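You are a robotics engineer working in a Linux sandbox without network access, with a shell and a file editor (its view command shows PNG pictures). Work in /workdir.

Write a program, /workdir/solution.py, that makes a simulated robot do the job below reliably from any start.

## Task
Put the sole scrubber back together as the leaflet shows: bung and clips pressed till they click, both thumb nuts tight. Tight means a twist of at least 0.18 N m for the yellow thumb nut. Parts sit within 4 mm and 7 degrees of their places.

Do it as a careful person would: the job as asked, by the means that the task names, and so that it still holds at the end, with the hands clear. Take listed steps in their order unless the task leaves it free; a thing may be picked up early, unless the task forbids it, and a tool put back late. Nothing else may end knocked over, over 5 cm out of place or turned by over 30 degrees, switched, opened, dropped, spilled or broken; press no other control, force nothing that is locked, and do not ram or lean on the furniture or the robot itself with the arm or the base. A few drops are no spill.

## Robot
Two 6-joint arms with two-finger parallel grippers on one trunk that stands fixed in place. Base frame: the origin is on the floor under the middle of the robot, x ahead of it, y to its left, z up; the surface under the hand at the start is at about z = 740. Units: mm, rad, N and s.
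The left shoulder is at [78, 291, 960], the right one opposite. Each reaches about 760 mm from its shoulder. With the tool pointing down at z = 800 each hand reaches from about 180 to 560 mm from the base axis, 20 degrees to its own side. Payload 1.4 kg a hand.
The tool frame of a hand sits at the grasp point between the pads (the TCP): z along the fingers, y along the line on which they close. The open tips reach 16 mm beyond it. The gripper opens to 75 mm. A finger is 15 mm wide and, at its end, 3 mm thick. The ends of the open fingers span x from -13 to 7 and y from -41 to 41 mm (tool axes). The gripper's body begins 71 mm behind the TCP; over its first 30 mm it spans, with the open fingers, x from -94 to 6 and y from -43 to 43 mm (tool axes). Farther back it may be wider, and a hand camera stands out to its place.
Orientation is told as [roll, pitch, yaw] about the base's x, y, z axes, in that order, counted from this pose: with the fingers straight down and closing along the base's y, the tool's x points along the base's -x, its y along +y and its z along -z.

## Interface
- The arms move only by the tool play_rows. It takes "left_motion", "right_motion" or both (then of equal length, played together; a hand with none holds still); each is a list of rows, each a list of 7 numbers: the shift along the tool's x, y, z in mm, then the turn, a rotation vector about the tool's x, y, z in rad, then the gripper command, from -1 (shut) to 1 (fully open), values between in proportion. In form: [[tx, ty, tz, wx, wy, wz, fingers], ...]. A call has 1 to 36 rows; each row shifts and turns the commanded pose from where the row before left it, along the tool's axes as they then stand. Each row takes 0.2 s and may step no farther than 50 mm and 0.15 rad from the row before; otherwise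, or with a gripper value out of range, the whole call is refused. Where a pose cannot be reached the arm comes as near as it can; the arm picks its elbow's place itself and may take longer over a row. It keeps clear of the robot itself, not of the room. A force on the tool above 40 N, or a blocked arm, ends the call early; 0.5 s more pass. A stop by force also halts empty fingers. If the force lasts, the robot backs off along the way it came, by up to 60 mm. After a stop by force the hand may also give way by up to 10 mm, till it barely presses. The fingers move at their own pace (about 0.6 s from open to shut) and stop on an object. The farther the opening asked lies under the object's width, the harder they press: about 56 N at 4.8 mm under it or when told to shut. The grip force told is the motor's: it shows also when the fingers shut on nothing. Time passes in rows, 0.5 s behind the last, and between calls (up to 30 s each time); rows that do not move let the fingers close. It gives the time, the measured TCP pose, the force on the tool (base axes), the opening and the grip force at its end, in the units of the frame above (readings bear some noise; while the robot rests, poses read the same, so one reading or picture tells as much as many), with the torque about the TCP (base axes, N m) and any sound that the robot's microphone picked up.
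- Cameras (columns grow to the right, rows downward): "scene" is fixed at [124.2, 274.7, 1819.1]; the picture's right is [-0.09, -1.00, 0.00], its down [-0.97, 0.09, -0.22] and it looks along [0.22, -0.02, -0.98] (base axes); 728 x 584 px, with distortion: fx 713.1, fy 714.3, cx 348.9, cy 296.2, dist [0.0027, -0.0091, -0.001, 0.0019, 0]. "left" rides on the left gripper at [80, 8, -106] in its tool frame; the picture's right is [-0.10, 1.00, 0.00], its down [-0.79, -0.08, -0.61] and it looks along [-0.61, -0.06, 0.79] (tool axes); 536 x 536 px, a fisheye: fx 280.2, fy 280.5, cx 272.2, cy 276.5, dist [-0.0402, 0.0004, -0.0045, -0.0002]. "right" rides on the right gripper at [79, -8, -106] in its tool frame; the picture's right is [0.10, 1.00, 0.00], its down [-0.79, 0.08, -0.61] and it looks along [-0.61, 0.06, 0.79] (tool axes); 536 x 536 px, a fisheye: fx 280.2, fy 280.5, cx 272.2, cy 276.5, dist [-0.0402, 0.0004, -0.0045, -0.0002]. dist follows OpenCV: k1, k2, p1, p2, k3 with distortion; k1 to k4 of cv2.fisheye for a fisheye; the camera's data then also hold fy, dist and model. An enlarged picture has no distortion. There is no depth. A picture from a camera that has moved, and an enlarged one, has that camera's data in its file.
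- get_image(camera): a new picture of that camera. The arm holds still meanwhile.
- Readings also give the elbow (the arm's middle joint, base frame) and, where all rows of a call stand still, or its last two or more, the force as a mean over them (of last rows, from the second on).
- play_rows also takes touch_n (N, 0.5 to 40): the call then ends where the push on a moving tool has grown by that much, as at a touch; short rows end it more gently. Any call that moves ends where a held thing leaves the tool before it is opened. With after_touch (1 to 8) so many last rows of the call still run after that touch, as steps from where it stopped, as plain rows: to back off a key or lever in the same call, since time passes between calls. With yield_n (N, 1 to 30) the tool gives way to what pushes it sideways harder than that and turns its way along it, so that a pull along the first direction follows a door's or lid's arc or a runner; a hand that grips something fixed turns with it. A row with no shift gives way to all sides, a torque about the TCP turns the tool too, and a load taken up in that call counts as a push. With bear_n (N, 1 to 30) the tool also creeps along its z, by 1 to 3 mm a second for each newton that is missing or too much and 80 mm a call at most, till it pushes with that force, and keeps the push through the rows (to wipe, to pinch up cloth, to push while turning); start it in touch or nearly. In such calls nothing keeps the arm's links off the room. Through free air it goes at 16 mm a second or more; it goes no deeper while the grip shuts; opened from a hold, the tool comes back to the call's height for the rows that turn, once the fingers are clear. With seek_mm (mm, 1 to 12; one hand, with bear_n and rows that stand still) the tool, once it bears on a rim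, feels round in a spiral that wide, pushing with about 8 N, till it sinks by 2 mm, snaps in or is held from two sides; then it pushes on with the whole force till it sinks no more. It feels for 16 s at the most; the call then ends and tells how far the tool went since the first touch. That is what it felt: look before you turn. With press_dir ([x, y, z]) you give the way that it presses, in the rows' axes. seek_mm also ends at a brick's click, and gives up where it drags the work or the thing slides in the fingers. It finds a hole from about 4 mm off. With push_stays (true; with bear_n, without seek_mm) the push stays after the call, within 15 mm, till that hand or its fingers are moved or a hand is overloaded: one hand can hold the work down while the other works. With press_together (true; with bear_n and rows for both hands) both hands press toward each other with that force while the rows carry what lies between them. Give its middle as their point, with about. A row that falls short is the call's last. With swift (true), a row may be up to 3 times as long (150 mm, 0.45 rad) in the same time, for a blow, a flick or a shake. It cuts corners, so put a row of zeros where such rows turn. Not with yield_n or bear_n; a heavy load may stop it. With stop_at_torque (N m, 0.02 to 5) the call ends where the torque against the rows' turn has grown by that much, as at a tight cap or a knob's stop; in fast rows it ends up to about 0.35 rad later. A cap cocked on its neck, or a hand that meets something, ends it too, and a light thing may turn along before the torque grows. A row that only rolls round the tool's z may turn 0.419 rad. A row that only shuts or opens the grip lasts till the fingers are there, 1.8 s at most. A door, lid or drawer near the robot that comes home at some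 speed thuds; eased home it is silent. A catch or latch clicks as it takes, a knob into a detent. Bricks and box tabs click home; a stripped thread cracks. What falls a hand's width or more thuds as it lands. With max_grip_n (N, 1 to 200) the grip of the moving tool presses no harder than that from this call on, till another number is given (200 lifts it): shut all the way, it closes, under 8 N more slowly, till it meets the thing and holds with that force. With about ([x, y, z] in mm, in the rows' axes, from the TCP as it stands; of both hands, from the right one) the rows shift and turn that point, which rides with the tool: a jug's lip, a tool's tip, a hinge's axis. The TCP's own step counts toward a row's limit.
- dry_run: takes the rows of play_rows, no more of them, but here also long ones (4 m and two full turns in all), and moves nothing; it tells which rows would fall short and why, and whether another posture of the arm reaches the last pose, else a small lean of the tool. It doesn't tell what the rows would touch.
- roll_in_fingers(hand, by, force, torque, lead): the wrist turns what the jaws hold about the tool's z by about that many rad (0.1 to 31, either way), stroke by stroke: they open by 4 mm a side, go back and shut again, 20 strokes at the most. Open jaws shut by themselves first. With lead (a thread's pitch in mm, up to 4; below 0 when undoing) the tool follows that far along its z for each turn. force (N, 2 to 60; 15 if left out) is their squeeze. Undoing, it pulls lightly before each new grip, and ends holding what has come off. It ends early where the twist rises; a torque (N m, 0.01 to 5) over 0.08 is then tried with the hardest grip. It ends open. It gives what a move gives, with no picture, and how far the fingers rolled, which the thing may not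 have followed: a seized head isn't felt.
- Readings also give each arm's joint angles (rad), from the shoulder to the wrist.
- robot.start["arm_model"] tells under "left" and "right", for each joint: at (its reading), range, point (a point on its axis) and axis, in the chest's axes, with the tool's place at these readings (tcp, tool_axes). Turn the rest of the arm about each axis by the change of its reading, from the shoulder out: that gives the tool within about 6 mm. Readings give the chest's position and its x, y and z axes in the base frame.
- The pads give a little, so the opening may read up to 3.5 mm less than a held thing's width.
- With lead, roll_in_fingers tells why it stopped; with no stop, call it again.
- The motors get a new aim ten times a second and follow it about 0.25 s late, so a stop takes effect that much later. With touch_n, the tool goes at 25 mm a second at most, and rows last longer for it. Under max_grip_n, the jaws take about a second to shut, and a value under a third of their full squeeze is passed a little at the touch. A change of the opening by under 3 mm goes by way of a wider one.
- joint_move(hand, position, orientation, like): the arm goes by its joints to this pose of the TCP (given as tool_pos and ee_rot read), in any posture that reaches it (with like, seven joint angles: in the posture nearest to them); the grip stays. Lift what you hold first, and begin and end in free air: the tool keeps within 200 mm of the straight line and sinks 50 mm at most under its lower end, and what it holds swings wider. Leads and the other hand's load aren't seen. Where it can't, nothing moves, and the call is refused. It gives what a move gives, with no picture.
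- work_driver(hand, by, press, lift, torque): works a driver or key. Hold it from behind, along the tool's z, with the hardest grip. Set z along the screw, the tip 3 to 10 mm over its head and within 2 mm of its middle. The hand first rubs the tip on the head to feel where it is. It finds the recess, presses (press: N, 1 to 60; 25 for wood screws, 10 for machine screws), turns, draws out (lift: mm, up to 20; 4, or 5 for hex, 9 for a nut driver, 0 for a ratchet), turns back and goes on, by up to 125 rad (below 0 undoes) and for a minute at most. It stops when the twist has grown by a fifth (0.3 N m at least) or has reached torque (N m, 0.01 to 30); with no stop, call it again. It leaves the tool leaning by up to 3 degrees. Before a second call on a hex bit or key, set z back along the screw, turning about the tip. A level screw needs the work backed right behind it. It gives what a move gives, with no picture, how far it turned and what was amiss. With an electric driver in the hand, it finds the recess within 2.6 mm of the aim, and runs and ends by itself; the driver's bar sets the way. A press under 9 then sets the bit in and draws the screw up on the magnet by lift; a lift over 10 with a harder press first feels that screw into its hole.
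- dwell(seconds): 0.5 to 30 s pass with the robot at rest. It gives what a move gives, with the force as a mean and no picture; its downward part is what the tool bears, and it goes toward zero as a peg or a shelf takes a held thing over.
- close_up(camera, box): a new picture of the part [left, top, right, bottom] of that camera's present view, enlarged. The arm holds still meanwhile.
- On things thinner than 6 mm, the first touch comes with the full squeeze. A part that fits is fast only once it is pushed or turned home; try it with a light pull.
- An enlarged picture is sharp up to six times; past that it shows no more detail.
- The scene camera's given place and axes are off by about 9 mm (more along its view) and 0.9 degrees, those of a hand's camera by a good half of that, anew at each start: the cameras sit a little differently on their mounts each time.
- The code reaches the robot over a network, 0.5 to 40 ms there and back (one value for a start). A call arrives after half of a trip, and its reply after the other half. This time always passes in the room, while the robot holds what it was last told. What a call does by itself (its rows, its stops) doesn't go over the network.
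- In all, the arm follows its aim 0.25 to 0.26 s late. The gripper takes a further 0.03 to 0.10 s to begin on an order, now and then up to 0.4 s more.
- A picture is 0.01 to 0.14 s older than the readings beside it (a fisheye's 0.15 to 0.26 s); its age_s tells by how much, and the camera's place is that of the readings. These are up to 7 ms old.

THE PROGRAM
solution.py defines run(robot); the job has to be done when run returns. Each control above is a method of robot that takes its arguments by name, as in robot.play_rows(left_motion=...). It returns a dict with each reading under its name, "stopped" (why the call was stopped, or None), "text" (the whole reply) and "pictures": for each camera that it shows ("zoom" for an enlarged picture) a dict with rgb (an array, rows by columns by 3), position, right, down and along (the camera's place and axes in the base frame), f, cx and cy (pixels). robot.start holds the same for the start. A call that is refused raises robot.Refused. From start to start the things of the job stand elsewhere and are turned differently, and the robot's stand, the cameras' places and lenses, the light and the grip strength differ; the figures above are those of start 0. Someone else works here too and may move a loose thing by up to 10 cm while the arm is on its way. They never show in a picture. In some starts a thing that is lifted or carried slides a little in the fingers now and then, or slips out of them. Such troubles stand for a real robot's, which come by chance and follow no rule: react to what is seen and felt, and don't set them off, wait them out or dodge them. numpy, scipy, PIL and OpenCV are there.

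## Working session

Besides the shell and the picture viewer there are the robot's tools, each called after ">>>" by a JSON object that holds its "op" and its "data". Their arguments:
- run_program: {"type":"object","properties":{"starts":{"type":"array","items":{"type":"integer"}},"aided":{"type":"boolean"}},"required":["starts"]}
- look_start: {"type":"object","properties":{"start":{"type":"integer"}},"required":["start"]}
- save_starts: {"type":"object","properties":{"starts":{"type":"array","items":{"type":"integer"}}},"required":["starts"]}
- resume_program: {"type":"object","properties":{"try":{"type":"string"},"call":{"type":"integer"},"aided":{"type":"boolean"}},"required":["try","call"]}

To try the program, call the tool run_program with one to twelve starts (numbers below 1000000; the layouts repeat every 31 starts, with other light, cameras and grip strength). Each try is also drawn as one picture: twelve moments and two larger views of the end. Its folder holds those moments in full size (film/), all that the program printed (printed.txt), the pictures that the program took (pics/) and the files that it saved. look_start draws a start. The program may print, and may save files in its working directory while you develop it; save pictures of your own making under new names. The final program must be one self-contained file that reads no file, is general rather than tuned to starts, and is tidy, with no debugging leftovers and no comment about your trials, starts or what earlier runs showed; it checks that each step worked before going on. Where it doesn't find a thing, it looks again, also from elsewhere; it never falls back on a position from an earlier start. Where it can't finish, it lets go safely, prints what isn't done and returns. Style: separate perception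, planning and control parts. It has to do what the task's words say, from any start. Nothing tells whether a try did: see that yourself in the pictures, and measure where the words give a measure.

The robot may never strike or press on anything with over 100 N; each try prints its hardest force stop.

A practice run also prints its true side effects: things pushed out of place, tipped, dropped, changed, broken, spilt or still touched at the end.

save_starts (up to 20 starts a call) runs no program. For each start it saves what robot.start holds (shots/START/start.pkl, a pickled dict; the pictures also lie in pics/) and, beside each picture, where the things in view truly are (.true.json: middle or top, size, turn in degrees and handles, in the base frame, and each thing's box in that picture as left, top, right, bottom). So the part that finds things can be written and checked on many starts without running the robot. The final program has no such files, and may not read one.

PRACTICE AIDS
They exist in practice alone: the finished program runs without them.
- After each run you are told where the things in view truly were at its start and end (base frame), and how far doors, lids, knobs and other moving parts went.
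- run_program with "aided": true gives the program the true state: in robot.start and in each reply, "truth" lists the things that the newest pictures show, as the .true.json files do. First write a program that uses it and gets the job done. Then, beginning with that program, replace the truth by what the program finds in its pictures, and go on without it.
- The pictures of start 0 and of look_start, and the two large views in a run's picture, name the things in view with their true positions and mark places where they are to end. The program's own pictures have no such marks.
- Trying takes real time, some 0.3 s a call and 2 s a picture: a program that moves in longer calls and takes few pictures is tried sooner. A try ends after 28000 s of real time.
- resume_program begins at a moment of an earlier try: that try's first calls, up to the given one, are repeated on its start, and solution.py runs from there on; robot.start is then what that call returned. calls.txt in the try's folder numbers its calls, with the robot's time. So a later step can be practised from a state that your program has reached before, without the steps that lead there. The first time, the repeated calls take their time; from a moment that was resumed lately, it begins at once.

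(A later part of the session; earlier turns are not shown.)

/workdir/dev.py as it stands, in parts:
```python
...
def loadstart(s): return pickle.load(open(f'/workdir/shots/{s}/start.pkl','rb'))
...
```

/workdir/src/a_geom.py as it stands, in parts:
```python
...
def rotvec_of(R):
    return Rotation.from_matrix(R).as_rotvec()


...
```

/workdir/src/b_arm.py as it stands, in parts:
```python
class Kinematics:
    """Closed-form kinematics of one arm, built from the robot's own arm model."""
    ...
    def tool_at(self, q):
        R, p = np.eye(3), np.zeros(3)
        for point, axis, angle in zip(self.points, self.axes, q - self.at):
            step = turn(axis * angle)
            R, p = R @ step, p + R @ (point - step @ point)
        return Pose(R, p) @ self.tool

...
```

```bash
cd /workdir; cat src/g_calib.py src/h_find.py
```

```text
# =============================================================================
# Perception: where the hands and cameras truly are
# =============================================================================


def read_pose(reply, hand):
    return Pose(Rotation.from_euler("xyz", reply[hand + "_ee_rot"]).as_matrix() @ TOOL_DOWN, reply[hand + "_tool_pos"])


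@dataclass
class Capture:
    """A hand camera's picture with the arm's joints and opening at that moment."""
    hand: str
    joints: np.ndarray
    opening: float
    picture: dict
    white: np.ndarray


def wrist_sag(joints):
    """How far the wrist's joints give under the gripper's weight."""
    sag = np.zeros_like(joints)
    sag[..., 3] = 0.0165 * np.sin(joints[..., 1:4].sum(axis=-1))
    sag[..., 4] = 0.0107 * np.cos(joints[..., 4])
    return sag


class Calibration:
    """A Kalman filter for the scrubber's place (x, y, z, yaw) and for each arm's joint, foot and camera errors."""

    JOINT_ERRORS = {"left": slice(4, 10), "right": slice(18, 24)}
    FOOT_ERRORS = {"left": slice(10, 12), "right": slice(24, 26)}
    CAMERA_ERRORS = {"left": slice(12, 18), "right": slice(26, 32)}
    CAMERA_SPREAD = spread_of(0.009, 7.0)
    STEPS = np.eye(32) * 1e-4

    def __init__(self, start):
        self.arms = {hand: Kinematics(start, hand) for hand in HANDS}
        self.mounts = {hand: read_pose(start, hand).inv() @ View(start["pictures"][hand]).pose for hand in HANDS}
        self.state = np.zeros(32)
        self.state[2] = TABLE_HEIGHT - TABLE
        self.covariance = np.diag(np.square([50, 50, 2, 0.1] + ([0.03] * 6 + [0.014] * 2 + [0] * 6) * 2))
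        for hand in HANDS:
            self.covariance[self.CAMERA_ERRORS[hand], self.CAMERA_ERRORS[hand]] = self.CAMERA_SPREAD

    def stand(self, hand=None, state=None):
        """The robot's base frame in the work frame, as it leans for one of the arms."""
        state = self.state if state is None else state
        lean = Pose().turned((*state[self.FOOT_ERRORS[hand]], 0), self.arms[hand].foot) if hand else Pose()
        return upright(*state[:4]).inv() @ lean

    def tool(self, hand, joints, state=None):
        errors = (self.state if state is None else state)[self.JOINT_ERRORS[hand]] + wrist_sag(joints)
        return self.stand(hand, state) @ self.arms[hand].tool_at(joints + errors)

    def camera(self, hand, joints, state=None):
        error = (self.state if state is None else state)[self.CAMERA_ERRORS[hand]]
        return self.tool(hand, joints, state) @ Pose().nudged(error).inv() @ self.mounts[hand]

    def solve(self, hand, tools):
        """The joint readings that truly give these tool poses, and the slack in mm that is left at each."""
        stand, arm = self.stand(hand).inv(), self.arms[hand]
        joints, reach = arm.solve(stand.R @ np.array([tool.R for tool in tools]), stand([tool.p for tool in tools]))
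        joints = joints - self.state[self.JOINT_ERRORS[hand]]
        joints = joints - wrist_sag(joints)
        return joints, np.minimum(reach, arm.room(joints))

    def shot(self, capture):
        view = View(capture.picture)
        view.pose = self.camera(capture.hand, capture.joints)
        return Shot(view, capture.white, [(gripper_solids(capture.opening), self.tool(capture.hand, capture.joints)),
                                          (TRUNK, self.stand())])

    def moved(self, hand, travel):
        """The joints' errors change a little with the way that they travel."""
        errors = self.JOINT_ERRORS[hand]
        self.covariance[errors, errors] += np.diag(np.minimum(travel / 0.5, 1) * 0.002 ** 2)

    def set_camera(self, hand, fingers):
        """Takes the camera's error from a fit of the fingers in the tool's frame."""
        errors = self.CAMERA_ERRORS[hand]
        self.state[errors] = fingers.pose.twist
        self.covariance[errors, errors] = fingers.covariance + spread_of(0.002, 0.5)

    def set_scrubber(self, pose):
        """Moves the work frame to a first guess of the scrubber's pose."""
        placed = self.stand().inv() @ pose
        self.state[[0, 1, 3]] = *placed.p[:2], placed.yaw

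    def observe(self, capture, scrubber):
        """Learns from a fit of the scrubber in a capture's shot, unless it disagrees with all that is known."""
        in_camera = self.camera(capture.hand, capture.joints).inv() @ scrubber.pose

        def misfit(state):
            return (self.camera(capture.hand, capture.joints, state) @ in_camera).twist

        noise, state = scrubber.covariance + spread_of(0.0015, 0.25), self.state
        for _ in range(3):
            error = misfit(state)
            slopes = np.stack([(misfit(state + step) - error) / 1e-4 for step in self.STEPS], 1)
            error += slopes @ (self.state - state)
            doubt = np.linalg.inv(slopes @ self.covariance @ slopes.T + noise)
            gain = self.covariance @ slopes.T @ doubt
            state = self.state - gain @ error
        self.last = misfit(self.state), error @ doubt @ error  #DEV
        if error @ doubt @ error > 80:
            return False
        self.state, self.covariance = state, self.covariance - gain @ slopes @ self.covariance
        self.covariance = (self.covariance + self.covariance.T) / 2
        return True

    def doubt(self, capture):
        """By how many rad the scrubber may lie off its expected place in a capture."""
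        camera = self.camera(capture.hand, capture.joints)
        slopes = np.stack([(camera @ self.camera(capture.hand, capture.joints, self.state + step).inv()).twist / 1e-4
                           for step in self.STEPS], 1)
        spread = np.diag(slopes @ self.covariance @ slopes.T)
        return math.sqrt(spread[:3].sum() / 4 + spread[3:].sum() / (camera.p @ camera.p))


def fit_fingers(calibration, captures):
    """Fits the open fingers in the tool's frame, on what stays dark through several captures."""
    view = View(captures[0].picture)
    view.pose = calibration.mounts[captures[0].hand]
    light = np.max([capture.picture["rgb"] / capture.white for capture in captures], axis=0)
    view.rgb = np.clip(light * 200, 0, 255).astype(np.uint8)
    shot = Shot(view, np.full(3, 200, np.float32))
    fingers = Shape(DARK, finger_solids(WIDE_OPEN) + palm_solids(WIDE_OPEN)[:3])
    shifts = grid(both_ways(9, 1.5), both_ways(9, 1.5), both_ways(18, 2)) @ view.pose.R.T
    start, _ = search([shot], fingers, [Pose()], shifts, 1500)
    return fit_shape(shot, fingers, Pose(), Calibration.CAMERA_SPREAD, (8, 6, 4, 3, 3), start)


# =============================================================================
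# Perception: finding things
# =============================================================================


@dataclass(eq=False)
class Thing:
    """Something that was seen: how well it matched its kind, and in how many pixels per millimetre."""
    kind: Kind
    pose: Pose
    score: float
    detail: float

    @property
    def middle(self):
        return self.pose(self.kind.middle)


def peaks(shot, colour, level, size, count):
    """Places on a level where a patch of about that size stands out in a colour, the clearest first."""
    step = max(size / 8, 3.0)
    values, seen, points = shot.flattened(shot.image(colour, 1), upright(*shot.eye[:2], level), 720, step)
    inner, outer = (cv2.GaussianBlur(values.astype(np.float32), (0, 0), share * size / step) for share in (0.3, 0.8))
    cover = cv2.GaussianBlur(seen.astype(np.float32), (0, 0), 0.8 * size / step)
    standout = (inner - outer / np.maximum(cover, 0.3)) * seen
    rows, columns = np.nonzero((standout == ndimage.maximum_filter(standout, round(size / step))) & (standout > 0.08))
    return points[rows, columns][np.argsort(-standout[rows, columns])[:count]]


def find_scrubber(shot):
    """A first guess of the scrubber's pose, with its studs away from the origin, and its likeness."""
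    best = Pose(), -1.0
    for x, y, _ in peaks(shot, TEAL, -15, 220, 2):
        poses = [upright(x, y, 0, math.atan2(y, x) - math.pi / 2 + yaw) for yaw in both_ways(1.4, 0.14)]
        pose, _ = search([shot], SCRUBBER, poses, level_shifts(72, 12), 400)
        found = search([shot], SCRUBBER, [pose.turned(UP * yaw) for yaw in both_ways(0.1, 0.05)], level_shifts(12, 4), 900)
        best = max(best, found, key=lambda pair: pair[1])
    return best


def fit_scrubber(shot, guess, doubt):
    """Fits the scrubber, which may lie `doubt` rad off a guess as the camera sees it."""
    start, radii = guess, (10, 6, 4, 3)
    if doubt > 0.015:
        start, radii = search_round_eye(shot, SCRUBBER, guess, min(2.5 * doubt, 0.16))[0], (16, 10, 6, 4, 3)
    return fit_shape(shot, SCRUBBER, start, spread_of(0.06, 15.0), radii)


def find_leaflet(shots):
    """The leaflet's pose behind the scrubber, and its likeness."""
    poses = [upright(0, 0, TABLE, yaw) @ SHEET for yaw in both_ways(0.1, 0.1)]
    shifts = grid(both_ways(500, 14), np.arange(60, 260, 14), [0])
    ranked = sorted(((search([shot], LEAFLET, poses, shifts, 250), shot) for shot in shots), key=lambda pair: -pair[0][1])
    (pose, _), best = ranked[0][0], [shot for _, shot in ranked[:3]]
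    pose, score = search(best, LEAFLET, [pose.turned(UP * yaw) for yaw in both_ways(0.1, 0.02)], level_shifts(21, 3), 600)
    return pose @ SHEET.inv(), score


def rest_poses(kind, rest, place, level):
    """The poses in which a thing may rest one way at a place, at every 15 degrees of yaw that look different."""
    if abs(rest[2, 2]) > 0.5:
        yaws = ROUND[:1] if kind.alike is ROUND else ROUND[:12]
    else:
        yaws = ROUND
    return [kind.resting(yaw @ rest, *place[:2], level) for yaw in yaws]


def identify(shot, kind, place, level, reach):
    """The likeliest way for a thing of a kind to rest within reach of a place, as a Thing."""
    size, best = kind.shape.size, None
    step = max(size / 16, reach / 6)
    for rest in kind.rests:
        pose, _ = search([shot], kind.shape, rest_poses(kind, rest, place, level), level_shifts(reach, step), 200)
        turns = [0.0] if kind.alike is ROUND and abs(rest[2, 2]) > 0.5 else both_ways(0.17, 0.085)
        poses = [pose.turned(UP * yaw, pose(kind.middle)) for yaw in turns]
        pose, score = search([shot], kind.shape, poses, level_shifts(step, step / 3), 600)
        if best is None or score > best.score + (0.04 if best.pose.lean < 0.1 else 0):
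            best = Thing(kind, pose, score, shot.scale(pose.p))
        if best.score > 0.88 or best.score < 0.3:
            break
    return best


def spot(shot, kind, level_at):
    """All that looks like a kind of thing in a shot; `level_at` tells how high the ground lies at a place."""
    if kind is SIEVE:
        below = upright(*shot.view.on_level(shot.view.centre * (1, 0.6), TABLE))
        pose, score = kind.shape.search(shot, below, 450, np.arange(0, math.pi, 0.07), 1.5)
        return [Thing(kind, pose, min(score / 0.7, 1), shot.scale(pose.p))]
    size = np.median(kind.shape.high - kind.shape.low)
    height = kind.resting(np.eye(3), 0, 0, TABLE)(kind.middle)[2] if kind is not BOTTLE else TABLE + 60
    return [identify(shot, kind, place, TABLE if kind is BOARD else level_at(place), 0.4 * kind.shape.size)
            for place in peaks(shot, kind.shape.colour, height, size, len(kind.seats) + 3)]


class World:
    """What is known of the table: the leaflet, the loose things and the parts that sit in their seats."""

    def __init__(self):
        self.leaflet = upright(0, 100, TABLE)
        self.loose, self.seated = [], []

    def free_seats(self, kind):
        return [seat for seat in kind.seats if not any(taken is seat for _, taken in self.seated)]

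    def candidates(self, kind):
        """The loose things of a kind, the surest first."""
        return sorted((thing for thing in self.loose if thing.kind is kind),
                      key=lambda thing: -thing.score - 0.05 * min(thing.detail, 2))

    def missing(self, kind):
        wanted = len(self.free_seats(kind)) if kind.seats else 1
        return wanted > sum(thing.score > 0.72 for thing in self.candidates(kind))

    def level_at(self, place):
        for board in self.candidates(BOARD)[:1]:
            if np.all(np.abs(board.pose.inv()(place)[:2]) < BOARD.shape.high[:2]):
                return BOARD_TOP
        return TABLE

    def assembled(self):
        return [(kind.body, seat) for kind, seat in self.seated]

    def screens(self):
        return [(SCRUBBER_BODY, Pose()), ([LEAFLET_BODY, WALL], self.leaflet), *self.assembled()]

    def obstacles(self, without=None):
        things = [thing for kind in (*STEPS, BOARD) for thing in self.candidates(kind)[:len(kind.seats) + 1]]
        loose = [(thing.kind.body, thing.pose) for thing in things if thing is not without and thing.score > 0.65]
        return [([TABLE_TOP], Pose()), *self.screens(), *loose]

    def take_in(self, shot, kinds):
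        """Notes the things of some kinds that a shot shows, and forgets those that are plainly gone."""
        shot = shot.behind(self.screens())
        for kind in kinds:
            seen = [thing for thing in spot(shot, kind, self.level_at) if thing.score > 0.55]
            for old in self.candidates(kind):
                if not any(self.same(old, new) for new in seen) and self.in_plain_sight(shot, old):
                    self.loose.remove(old)
            for new in seen:
                self.note(new)

    def note(self, new):
        twins = [old for old in self.candidates(new.kind) if self.same(old, new)]
        if all(new.score + 0.1 * math.log(new.detail / old.detail) > old.score for old in twins):
            self.loose = [thing for thing in self.loose if thing not in twins] + [new]

    @staticmethod
    def same(one, other):
        return np.linalg.norm((one.middle - other.middle)[:2]) < 0.5 * one.kind.shape.size + 5

    @staticmethod
    def in_plain_sight(shot, thing):
        corners = thing.pose(thing.kind.corners[thing.kind.corners[:, 2] > thing.kind.middle[2]])
        seen = shot.view.inside(shot.view.project(corners), 25) & ~shot.hides(corners, 6.0)
        return seen.all() and shot.scale(thing.pose.p) > max(thing.detail, 0.9)
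```

```bash
cd /workdir; cat src/p_plan.py; cat build.py dev.py viz.py t18.py
```

```text
# =============================================================================
# Planning
# =============================================================================

TILTS = np.radians(np.arange(-45, 76, 7.5))
PAD = vec(0, 0, 9)
TIP_CORNERS = np.array([(7, 0, 16), (-6, 0, 16), (-20, 0, 0)], float)
GAPS = ((10.0, 0.0), (6.0, 0.3), (3.5, 0.9))
RELEASE_GAP = 3.5
LEAST_SLACK = 5.0


@functools.lru_cache(maxsize=None)
def gripper_skin(opening):
    """Points all over the gripper, and the room in mm that each should keep."""
    fingers = [solid.skin(5 if solid.middle[2] > -13 else 9) for solid in finger_solids(opening)]
    rest = [solid.skin(15) for solid in palm_solids(opening) + CAMERA_SOLIDS + [ROLL_MOTOR]]
    points = np.vstack(fingers + rest)
    return points, np.clip(2.5 + 0.1 * (16 - points[:, 2]), 2.5, 12), len(rest[-1])


def hold_pose(hold, tilt):
    """The tool's pose in a part's frame when it holds the part with a tilt."""
    tool = tool_pose(np.zeros(3), hold.yaw, tilt)
    tool = tool.shifted(-tool(PAD))
    return tool.shifted(UP * (hold.tips - tool(TIP_CORNERS)[:, 2].min()))


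@dataclass
class Pick:
    """How to take a thing: the tool's pose on it, the way out from there, and how wide the fingers open."""
    hand: str
    hold: Hold
    tool: Pose
    way_out: np.ndarray
    opening: float
    cost: float

    def path(self):
        return [self.tool, self.tool.shifted(UP * 12), self.tool.shifted(UP * 12 + self.way_out)]


class Planner:
    """Chooses grips and paths that the arms reach and that keep clear of all that is known."""

    def __init__(self, calibration, world, without=None):
        self.calibration, self.world = calibration, world
        placed = world.obstacles(without) + [(TRUNK, calibration.stand())]
        self.solids = [solid.placed(pose) for solids, pose in placed for solid in solids]

    def distance(self, points, enough):
        """Each point's distance from the obstacles, as far as it is below `enough`."""
        flat = points.reshape(-1, 3).astype(np.float32)
        distance = np.full(len(flat), enough, np.float32)
        columns = np.ascontiguousarray(flat.T)
        for solid in self.solids:
            low, high = solid.corners.min(axis=0) - enough, solid.corners.max(axis=0) + enough
            near = np.nonzero((columns[2] < high[2]) & (columns[0] > low[0]) & (columns[0] < high[0])
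                              & (columns[1] > low[1]) & (columns[1] < high[1]))[0]
            distance[near] = np.minimum(distance[near], solid.depth(flat[near]))
        return distance.reshape(points.shape[:-1])

    def clearance(self, tools, joints, opening, load=None, least=0.0):
        """The share of the wanted room that the gripper and its load keep at each tool pose, 1 being all of it."""
        skin, wanted, motor = gripper_skin(round(opening))
        points = np.repeat(skin[None], len(tools), axis=0)
        unroll = Rotation.from_rotvec(joints[:, 5:] * UP * self.calibration.arms["left"].roll_sense).as_matrix()
        points[:, -motor:] = (points[:, -motor:] - ROLL_AXIS) @ unroll + ROLL_AXIS
        if load is not None:
            points = np.concatenate([points, np.repeat(load[None], len(tools), axis=0)], axis=1)
            wanted = np.concatenate([wanted, np.full(len(load), 2.0)])
        points = points @ np.array([tool.R.T for tool in tools]) + np.array([tool.p for tool in tools])[:, None]
        wanted = np.maximum(wanted, least)
        return np.minimum((self.distance(points, wanted.max()) / wanted).min(axis=1), 1)

    def costs(self, hand, chains, opening):
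        """What it costs to pass through each chain of tool poses, for want of reach and room (inf: impossible)."""
        joints, slack = self.calibration.solve(hand, [tool for chain in chains for tool in chain])
        joints, slack = joints.reshape(len(chains), -1, 6), slack.reshape(len(chains), -1).min(axis=1)
        room = np.where(slack > LEAST_SLACK, 1.0, 0.0)
        for stage in range(joints.shape[1]):
            alive = np.nonzero(room > 0.2)[0]
            if len(alive):
                tools = [chains[index][stage] for index in alive]
                room[alive] = np.minimum(room[alive], self.clearance(tools, joints[alive, stage], opening))
        posture = 0.05 * np.abs(joints[:, 0, 5]) + 0.1 * np.abs(joints[:, 0, 4] - math.pi / 2)
        return np.where(room > 0.2, 3 * (1 - room) + np.clip(1 - slack / 30, 0, 1) + posture, np.inf)

    def best_pick(self, hand, thing, hold, tilt):
        """The cheapest way to take a thing with one hold and tilt, or None."""
        kind, floor = thing.kind, thing.pose(thing.kind.corners)[:, 2].min()
        tools = [thing.pose @ Pose(R) @ hold_pose(hold, tilt) for R in kind.alike]
        tools = [tool for tool in tools if tool.R[2, 2] < -0.5 and abs(tool.R[2, 1]) < (0.6 if kind is ROLLER else 0.3)]
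        lifts = [max(floor + 3 - tool(TIP_CORNERS)[:, 2].min(), 0) for tool in tools]
        tools = [tool.shifted(UP * lift) for tool, lift in zip(tools, lifts) if lift < 6]
        if not tools:
            return None
        top, best = thing.pose(kind.corners)[:, 2].max(), None
        for gap, gap_cost in GAPS:
            opening = min(hold.width + 2 * gap, WIDE_OPEN)
            picks = []
            for tool in tools:
                rise = max(top - tool(TIP_CORNERS)[:, 2].min() + 10, 32)
                cost = gap_cost + hold.cost + 0.5 * abs(tool.R[2, 1])
                picks += [Pick(hand, hold, tool, UP * rise, opening, cost),
                          Pick(hand, hold, tool, tool.R[:, 2] * rise / tool.R[2, 2], opening, cost + 0.3)]
            chains = [[pick.tool, pick.tool.toward(pick.path()[2], 0.5), pick.path()[2]] for pick in picks]
            for pick, cost in zip(picks, self.costs(hand, chains, opening)):
                pick.cost += cost
            for pick in sorted(picks, key=lambda pick: pick.cost):
                if pick.cost >= (best.cost if best else np.inf):
                    break
                if self.lifts_freely(thing, pick):
                    best = pick
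            if best and best.cost < 0.5:
                break
        return best

    def lifts_freely(self, thing, pick):
        """Whether the palm spares the thing, and the thing comes out without brushing anything."""
        skin = thing.pose(thing.kind.skin)
        in_tool = pick.tool.inv()(skin)
        if min(solid.depth(in_tool).min() for solid in palm_solids(round(pick.opening))) < 6:
            return False
        distance = self.distance(np.stack([skin + UP * 12 + pick.way_out * share for share in (0, 0.5, 1)]), 4.0)
        return distance[1:].min() >= min(distance[0].min() - 0.5, 3.0)

    def best_place(self, hand, kind, grip, width, seat, near=None):
        """The cheapest turn of a seat for a part held with `grip` (the tool in its frame), and the cost."""
        turned = [seat @ Pose(R) for R in kind.alike]
        turned = [pose for pose in turned if (pose @ grip).R[2, 2] < -0.2]
        if not turned:
            return seat, np.inf
        heights = np.linspace(0, hover_height(kind, seat), 4)
        costs = self.costs(hand, [[(pose @ grip).shifted(UP * z) for z in heights] for pose in turned], width + 2 * RELEASE_GAP)
        costs += [0.6 * abs((pose @ grip).R[2, 1]) + (0.5 * near.gap(pose @ grip)[1] if near else 0) for pose in turned]
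        return turned[costs.argmin()], costs.min()

    def choose(self, thing, seats, hands=HANDS):
        """The cheapest way to bring a thing to one of some seats, as a Pick and the turned seat, or None."""
        kind, best, best_cost = thing.kind, None, np.inf
        for tilt in sorted(TILTS, key=lambda tilt: abs(tilt - 0.25)):
            tilt_cost = 0.8 * abs(tilt - 0.25)
            for hand, hold in itertools.product(hands, kind.holds):
                pick = self.best_pick(hand, thing, hold, tilt) if tilt_cost + hold.cost < best_cost else None
                for seat in seats if pick and tilt_cost + pick.cost < best_cost else ():
                    turned, cost = self.best_place(hand, kind, thing.pose.inv() @ pick.tool, hold.width, seat)
                    if tilt_cost + pick.cost + cost < best_cost:
                        best, best_cost = (pick, seat, turned), tilt_cost + pick.cost + cost
        self.last_cost = best_cost  #DEV
        return best

    def route(self, hand, start, goal, opening, load=None):
        """Joint angles to pass through from one set to another, and the share of the wanted room that they keep."""
        ends = [start, goal]
        tools = [self.calibration.tool(hand, joints) for joints in ends]
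        enough = self.clearance(tools, np.array(ends), opening, load, 14).min() - 0.05
        ways = [[], *([a] for end in tools for a in self.raised(hand, end))]
        ways += [[a, b] for a in self.raised(hand, tools[0]) for b in self.raised(hand, tools[1])]
        ways = sorted(([start, *way, goal] for way in ways), key=lambda way: sum(map(joint_gap, way, way[1:])))
        rooms, best, best_room = {}, None, -np.inf
        for way in ways:
            room = 1.0
            for a, b in zip(way, way[1:]):
                key = a.tobytes(), b.tobytes()
                if key not in rooms and room > best_room:
                    joints = np.linspace(a, b, math.ceil(joint_gap(a, b) / 18) + 2)
                    rooms[key] = self.clearance([self.calibration.tool(hand, q) for q in joints], joints, opening, load, 14).min()
                room = min(room, rooms.get(key, -np.inf))
            if room > best_room:
                best, best_room = way, room
            if room >= enough:
                break
        return best, best_room

    def raised(self, hand, tool):
        """Joint angles that hold the tool higher, and nearer to the arm's foot where that is needed."""
        inward = unit((self.calibration.stand()(self.calibration.arms[hand].foot) - tool.p) * (1, 1, 0))
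        found = []
        for height in (z for z in (30, 75, 120, 165, 215) if z > tool.p[2] - 20):
            pulls = [tool.shifted(UP * (height - tool.p[2]) + inward * pull) for pull in (0, 25, 50, 90, 140, 200, -50, -100)]
            joints, slack = self.calibration.solve(hand, pulls)
            found += list(joints[slack > LEAST_SLACK][[0, 2] if (slack > LEAST_SLACK).sum() > 2 else slice(1)])
        return found


def joint_gap(a, b):
    """About how many mm the gripper goes between two sets of joint angles."""
    return np.linalg.norm((b - a) * (450, 450, 400, 250, 200, 130))


def hover_height(kind, seat):
    """How far above its seat a part waits before it goes in."""
    return max(kind.entry, -seat.p[2] + 5) + 16
import sys,glob
main=sys.argv[1] if len(sys.argv)>1 else '/workdir/src/z_main.py'
import os
head=open('/workdir/src/0_head.py').read() if os.path.exists('/workdir/src/0_head.py') else ''
open('/workdir/solution.py','w').write(head+''.join(open(f).read() for f in sorted(glob.glob('/workdir/src/[a-x]_*.py')))+open(main).read())
import sys,json,glob,pickle,os
sys.path.insert(0,'/workdir/src')
for f in sorted(glob.glob('/workdir/src/[a-x]_*.py')): exec(compile(open(f).read(),f,'exec'))
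np.set_printoptions(precision=2,suppress=True,linewidth=170)
def loadpic(f):
    d=json.load(open(f[:-4]+'.json')); d['rgb']=cv2.imread(f)[:,:,::-1]; return d
def loadview(f): return View(loadpic(f))
def loadstart(s): return pickle.load(open(f'/workdir/shots/{s}/start.pkl','rb'))
def truth(s):
    seen={}
    for f in glob.glob(f'/workdir/shots/{s%31}/pics/*.true.json'):
        for t in json.load(open(f))['things']: seen[(t['name'],tuple(t['centre']))]=t
    return list(seen.values())
def montage(ims,cols,out,size=None):
    if size: ims=[cv2.resize(i,None,fx=size/max(i.shape[:2]),fy=size/max(i.shape[:2]),interpolation=cv2.INTER_AREA) for i in ims]
    H=max(i.shape[0] for i in ims);W=max(i.shape[1] for i in ims)
    rows=(len(ims)+cols-1)//cols
    M=np.zeros((rows*H,cols*W,3),np.uint8)
    for k,im in enumerate(ims): M[k//cols*H:k//cols*H+im.shape[0],k%cols*W:k%cols*W+im.shape[1]]=im
    cv2.imwrite(out,M[:,:,::-1])
from dev import *
def dot(im,p,scale,col,r=14):
    if np.abs(p).max()<5000:
        q=np.round(((p+.5)*scale-.5)*16).astype(int); cv2.circle(im,tuple(map(int,q)),r,col,-1,cv2.LINE_AA,4)
def canvas(view,scale,im): return cv2.resize(view.rgb,None,fx=scale,fy=scale,interpolation=cv2.INTER_CUBIC) if im is None else im
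def draw_edges(shot,shape,pose,radius=3,scale=1,im=None):
    im=canvas(shot.view,scale,im); e=shape.match(shot,pose,radius)
    for p,w,x,rr in zip(shot.view.project(pose(e.points)),e.weights,e.expected,e.misfit(pose)):
        dot(im,p,scale,(0,255,0) if w>.3*x and abs(rr)<max(1.2,radius/2.5) else (255,0,0))
    return im
def draw_wire(view,solids,pose,scale=1,im=None,col=(255,0,255),spacing=1.0):
    im=canvas(view,scale,im); eye=pose.inv()(view.pose.p)
    P=np.vstack([s.outline(eye,spacing)[0] for s in solids])
    ok=cast(solids,eye,unit(P-eye))[0]>np.linalg.norm(P-eye,axis=1)-1.0
    for p in view.project(pose(P[ok])): dot(im,p,scale,col,8)
    return im
def label(im,t): 
    im=np.ascontiguousarray(im).copy(); cv2.putText(im,str(t),(4,16),0,.55,(0,0,0),3); cv2.putText(im,str(t),(4,16),0,.55,(255,255,0),1); return im
from viz import *
import time
B=pickle.load(open('tmp/bases.pkl','rb'))
NAMES={'red drain bung':BUNG,'steel sieve':SIEVE,'blue roller brush':ROLLER,'orange axle clip':CLIP,'black side brush':BRUSH,'yellow thumb nut':NUT,'green soap bottle':BOTTLE,'wooden draining board':BOARD}
def setup(s):
    d=loadstart(s); cal=Calibration(d); x,y,yaw=B[s]; cal.state[[0,1,3]]=x,y,yaw; S=cal.stand(); w=World(); w.leaflet=upright(-240,114,TABLE)
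    for t in truth(s):
        if t['name']=='leaflet' and abs(S(vec(*t['centre']))[0])<500: w.leaflet=S@upright(*t['centre'][:2],740,math.radians(t['yaw']))@upright(0,-72,0)
        if t['name'] in NAMES:
            k=NAMES[t['name']]; R=turn_z(math.radians(t['yaw']))
            if k is CLIP and t['tilt']>60: R=R@ON_SIDE
            w.loose.append(Thing(k,S@k.resting(R,*t['centre'][:2],t['foot_top_z'][0]),1,1))
    return cal,w
if __name__=='__main__':
  for s in map(int,sys.argv[1:]) if len(sys.argv)>1 else range(31):
    cal,w=setup(s); line=f'{s:2d} '; t0=time.time()
    for k in STEPS:
        for n in range(len(k.seats)):
            c=w.candidates(k)
            if not c: line+=' ---- |'; w.seated.append((k,w.free_seats(k)[0])); continue
            P=Planner(cal,w,c[0]); r=P.choose(c[0],w.free_seats(k)); w.loose.remove(c[0])
            if r:
                pick,seat,turned=r; g=c[0].pose.inv()@pick.tool; tl=math.degrees(math.asin(np.clip(-pick.tool.R[2,0],-1,1)))
                line+=f' {k.name.split()[-1][:3]} {pick.hand[0]}{tl:.0f} {P.last_cost:.1f} |'
            else: seat=w.free_seats(k)[0]; line+=f' {k.name.split()[-1][:3]} NONE{c[0].pose.p[:2].round()} |'
            w.seated.append((k,seat))
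    print(line,round(time.time()-t0),flush=True)
```

```bash
cd /workdir; cat exp/e3.py; echo ------; cat exp/common.py | head -120; cat t14.py
```

```text
import pickle,time
def tool_pose(p,yaw,tilt):
    return Pose(turn_z(yaw)@turn([0,-tilt,0])@TOOL_DOWN,p)
def read(r,h): return Pose(Rotation.from_euler('xyz',r[h+'_ee_rot']).as_matrix()@TOOL_DOWN, r[h+'_tool_pos'])
class X:
    def __init__(s,robot):
        s.robot=robot; s.r=robot.start; s.cmd={h:read(s.r,h) for h in HANDS}; s.k={h:Kinematics(s.r,h) for h in HANDS}; s.log=[]; s.g={h:1 for h in HANDS}
    def go(s,h,T,hold=2,step=40,**kw):
        A=s.cmd[h]; d,a=A.gap(T); n=int(max(1,math.ceil(d/step),math.ceil(a/.12))); rows=[]; P=A
        for i in range(n):
            Q=A.toward(T,(i+1)/n); D=P.inv()@Q; rows.append([*map(float,D.p),*map(float,rotvec_of(D.R)),s.g[h]]); P=Q
        rows+=[[0,0,0,0,0,0,s.g[h]]]*hold
        for i in range(0,len(rows),36): s.r=s.robot.play_rows(**{h+'_motion':rows[i:i+36]},**kw)
        s.cmd[h]=T
        if s.r['stopped']: print('STOP',s.r['stopped'])
    def keep(s,pic,h,tag):
        s.log.append(dict(tag=tag,hand=h,pic=pic,r={k:v for k,v in s.r.items() if k not in('pictures',)},cmd=None if h=='scene' else (s.cmd[h].R,s.cmd[h].p))); return View(pic)
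    def shot(s,h,tag=''): return s.keep(s.robot.get_image(camera=h)['pictures'][h],h,tag)
    def zoom(s,h,v,pt,half,tag):
        c=v.project(pt); c=np.clip(c,half,np.array(v.size)-half)
        return s.keep(s.robot.close_up(camera=h,box=[float(c[0]-half),float(c[1]-half),float(c[0]+half),float(c[1]+half)])['pictures']['zoom'],h,tag)
    def save(s): pickle.dump(dict(start=s.robot.start,log=s.log),open('log.pkl','wb'))
def run(robot):
    x=X(robot); h='left'; k=x.k[h]; out=[]
    x.go('right',tool_pose(vec(200,-450,1000),-.6,0))
    def Q(T): return k.solve(T.R[None],T.p[None])[0][0]
    def rec(tag): out.append((tag,Q(x.cmd[h]),Q(read(x.r,h)),x.r[h+'_force'],x.r[h+'_moment'],x.r['time_s'],x.r['stopped'],read(x.r,h).p,x.cmd[h].p))
    x.g[h]=-1
    for T0 in (tool_pose(vec(500,100,930),-.4,.4),tool_pose(vec(330,200,900),0,0)):
        x.go(h,T0); q0=Q(T0); rec('go')
        for a in [.3,.6,.9,1.2,1.5,1.8,2.1,2.2,2.3,2.4,2.1,1.8,1.5,1.2,.9,.6,.3,0,-.1,-.2,-.3,1.5,1.5,1.5,-1,-1,-1]:
            x.go(h,k.chain(q0+np.radians(a)*vec(1,1,-1,1,1,1))[2],hold=0); rec(a)
    P={10:(330,180),21:(330,230),8:(300,170)}
    p=(330,180) if abs(robot.start['left_tool_pos'][0]-221.3)<3 else (300,170) if abs(robot.start['left_tool_pos'][0]-253.3)<3 else (335,235)
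    x.go(h,tool_pose(vec(*p,790),0,0.15)); rec('go')
    for z in (775,768,762,756,750,744,738,732,726,720,714,708,714,720,732,744,756,768,780):
        x.go(h,tool_pose(vec(*p,z),0,0.15),hold=1); rec(z)
    x.r=robot.play_rows(left_motion=[[0,0,5,0,0,0,-1]]*12,touch_n=3); print(x.r['text']); rec('touch')
    x.r=robot.play_rows(left_motion=[[0,0,0,0,0,0,-1]]*3); rec('still')
    x.r=robot.play_rows(left_motion=[[0,0,0,0,0,0,-1]]*10,bear_n=20); print(x.r['text'][:600]); rec('bear')
    x.r=robot.play_rows(left_motion=[[0,0,0,0,0,0,-1]]*3); rec('still')
    x.r=robot.play_rows(left_motion=[[0,0,-15,0,0,0,-1]]*3); rec('up45')
    pickle.dump(out,open('log.pkl','wb'))
------

import pickle,time
def tool_pose(p,yaw,tilt):
    return Pose(turn_z(yaw)@turn([0,-tilt,0])@TOOL_DOWN,p)
def read(r,h): return Pose(Rotation.from_euler('xyz',r[h+'_ee_rot']).as_matrix()@TOOL_DOWN, r[h+'_tool_pos'])
class X:
    def __init__(s,robot):
        s.robot=robot; s.r=robot.start; s.cmd={h:read(s.r,h) for h in HANDS}; s.k={h:Kinematics(s.r,h) for h in HANDS}; s.log=[]; s.g={h:1 for h in HANDS}
    def go(s,h,T,hold=2,step=40,**kw):
        A=s.cmd[h]; d,a=A.gap(T); n=int(max(1,math.ceil(d/step),math.ceil(a/.12))); rows=[]; P=A
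        for i in range(n):
            Q=A.toward(T,(i+1)/n); D=P.inv()@Q; rows.append([*map(float,D.p),*map(float,rotvec_of(D.R)),s.g[h]]); P=Q
        rows+=[[0,0,0,0,0,0,s.g[h]]]*hold
        for i in range(0,len(rows),36): s.r=s.robot.play_rows(**{h+'_motion':rows[i:i+36]},**kw)
        s.cmd[h]=T
        if s.r['stopped']: print('STOP',s.r['stopped'])
    def keep(s,pic,h,tag):
        s.log.append(dict(tag=tag,hand=h,pic=pic,r={k:v for k,v in s.r.items() if k not in('pictures',)},cmd=None if h=='scene' else (s.cmd[h].R,s.cmd[h].p))); return View(pic)
    def shot(s,h,tag=''): return s.keep(s.robot.get_image(camera=h)['pictures'][h],h,tag)
    def zoom(s,h,v,pt,half,tag):
        c=v.project(pt); c=np.clip(c,half,np.array(v.size)-half)
        return s.keep(s.robot.close_up(camera=h,box=[float(c[0]-half),float(c[1]-half),float(c[0]+half),float(c[1]+half)])['pictures']['zoom'],h,tag)
    def save(s): pickle.dump(dict(start=s.robot.start,log=s.log),open('log.pkl','wb'))
from viz import *
import time
def caps(log,cal):
    out=[]
    for l in log:
        h=l['hand']
        if h=='scene' or l['tag'].endswith('_z'): continue
        out.append(Capture(h,cal.arms[h].joints_of(read_pose(l['r'],h)),75,l['pic'],white_of(l['pic']['rgb'])))
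    return out
if __name__=='__main__':
  ims=[]
  for s in (4,8,10,21):
    D=pickle.load(open(f'runs/006_start{s}/log.pkl','rb')); cal=Calibration(D['start']); C=caps(D['log'],cal)
    st=[Capture(h,cal.arms[h].joints_of(read_pose(D['start'],h)),75,D['start']['pictures'][h],white_of(D['start']['pictures'][h]['rgb'])) for h in HANDS]
    for h in HANDS:
        t=time.time(); f=fit_fingers(cal,[c for c in st+C if c.hand==h][:5]); cal.set_camera(h,f); print(s,h,round(f.share,2),np.degrees(f.pose.twist[:3]),f.pose.p,np.sqrt(np.diag(f.covariance))[3:],round(time.time()-t,2))
    t=time.time(); F=[find_scrubber(cal.shot(c)) for c in st+C[:2]]; print([(p.p[:2].round(),round(p.yaw,2),round(sc,2)) for p,sc in F],time.time()-t)
    cal.set_scrubber(max(F,key=lambda a:a[1])[0])
    for i,c in enumerate(st+C[:5]+C[16:21]):
        t=time.time(); d=cal.doubt(c); f=fit_scrubber(cal.shot(c),Pose(),d); ok=f.share>.5 and cal.observe(c,f)
        print('  ',c.hand,round(d,3),round(f.share,2),round(f.amount),ok,np.degrees(f.pose.twist[:3]),f.pose.p,round(cal.last[1],1) if ok else '',round(time.time()-t,2))
    print(cal.state[:4],np.degrees(cal.state[4:10]),np.degrees(cal.state[16:22]))
    shots=[cal.shot(c) for c in st+C[:2]+C[16:18]]
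    t=time.time(); Lf,sc=find_leaflet(shots); print('leaflet',Lf.p,np.degrees(Lf.yaw),sc,time.time()-t, (cal.stand().inv()@Lf)(vec(0,72,0)),[t['centre'] for t in truth(s) if t['name']=='leaflet'])
    pickle.dump((cal.state,cal.covariance,Lf.R,Lf.p),open(f'tmp/cal{s}.pkl','wb'))
    ims+=[draw_wire(sh.view,LEAFLET.solids,Lf@SHEET,im=draw_edges(sh,SCRUBBER,Pose())) for sh in shots[:3:2]]
  montage(ims,4,'tmp/a.png',450)
```

View /workdir/start0/pics/000_scene.png

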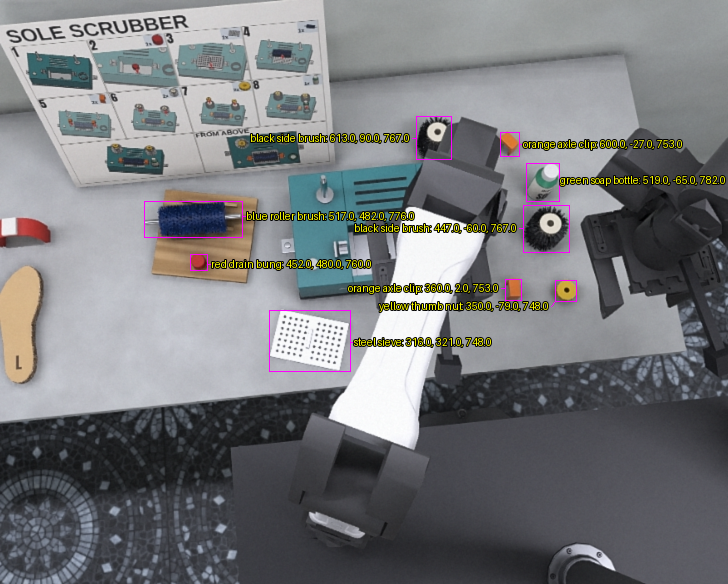

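```bash
cd /workdir; df -h . | tail -1; ls runs | tail -8; ls runs/008_start10 runs/007_start4 runs/007_start4/pics | head -40; head -20 runs/007_start4/calls.txt | cut -c1-200; cat > t19.py <<'E'
from dev import *
def jac(k,q):
    T=k.tool_at(q); J=np.zeros((6,6))
    for i in range(6):
        d=np.zeros(6); d[i]=1e-5; U=k.tool_at(q+d); J[:3,i]=(U.p-T.p)/1e-5/1000; J[3:,i]=rotvec_of(U.R@T.R.T)/1e-5
    return J
X=[];Y=[]
for f in glob.glob('runs/008_*/log.pkl'):
    s=int(f.split('start')[1].split('/')[0]); k=Kinematics(loadstart(s),'left'); L=pickle.load(open(f,'rb'))
    for tag,qc,qr,F,M,t,st,pr,pc in L:
        if tag in('touch','still','bear','up45') or st: continue
        X.append(qc-qr); Y.append(jac(k,qr).T@np.r_[F,M])
X=np.array(X);Y=np.array(Y)
for i in range(6):
    A=np.c_[X[:,i],np.ones(len(X))]; c=np.linalg.lstsq(A,Y[:,i],rcond=None)[0]; print(i,c,np.std(Y[:,i]-A@c),np.std(Y[:,i]),np.degrees(X[:,i]).std())
import matplotlib; matplotlib.use('Agg'); import matplotlib.pyplot as plt
fig,ax=plt.subplots(2,3,figsize=(12,7))
for i in range(6): ax.flat[i].plot(np.degrees(X[:,i]),Y[:,i],'.')
plt.savefig('tmp/a.png',dpi=70)
E
python3 t19.py
```

```text
/dev/vda        252G  1.9G   80G   3% /
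005_start10
006_start10
006_start21
006_start4
006_start8
007_start4
008_start10
008_start8
runs/007_start4:
calls.txt
film
film.png
log.pkl
pics
printed.txt
solution.py

runs/007_start4/pics:
000_left.json
000_left.png
000_right.json
000_right.png
000_scene.json
000_scene.png
004_zoom.json
004_zoom.png
006_zoom.json
006_zoom.png
009_zoom.json
009_zoom.png
011_zoom.json
011_zoom.png
017_left.json
017_left.png
018_zoom.json
018_zoom.png
023_left.json
023_left.png
024_zoom.json
024_zoom.png
030_left.json
030_left.png
031_zoom.json
031_zoom.png
036_left.json
036_left.png
037_zoom.json
037_zoom.png
1 3.2 s play_rows
2 5.9 s play_rows
3 5.9 s close_up
4 8.1 s play_rows
5 8.1 s close_up
6 12.5 s play_rows
7 12.5 s close_up
8 14.7 s play_rows
9 14.7 s close_up
10 19.1 s play_rows
11 20.0 s play_rows
12 21.4 s play_rows
13 22.9 s play_rows
14 22.9 s get_image
15 23.0 s close_up
16 24.1 s play_rows
17 26.9 s play_rows
18 28.4 s play_rows
19 28.4 s get_image
20 28.5 s close_up
0 [-14.62  -0.02] 0.20700200379704214 0.22401295535502433 0.33554909563323143
1 [-17.33  -0.09] 1.4420457677145937 1.5878517614070535 2.1969740457178726
2 [-16.19   0.04] 0.8506718706865809 0.9156878067393396 1.1993960127059986
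3 [-1.83  0.08] 0.7206824331077163 0.7292642174711869 3.4996342825293016
4 [2.98 0.  ] 0.0978861538798228 0.10003836118333076 0.39707999808088007
5 [-5.64 -0.  ] 0.04955180712724291 0.06579773818227666 0.4395087121789798Traceback (most recent call last):
  File "/workdir/t19.py", line 16, in <module>
    import matplotlib; matplotlib.use('Agg'); import matplotlib.pyplot as plt
    ^^^^^^^^^^^^^^^^^
ModuleNotFoundError: No module named 'matplotlib'
```

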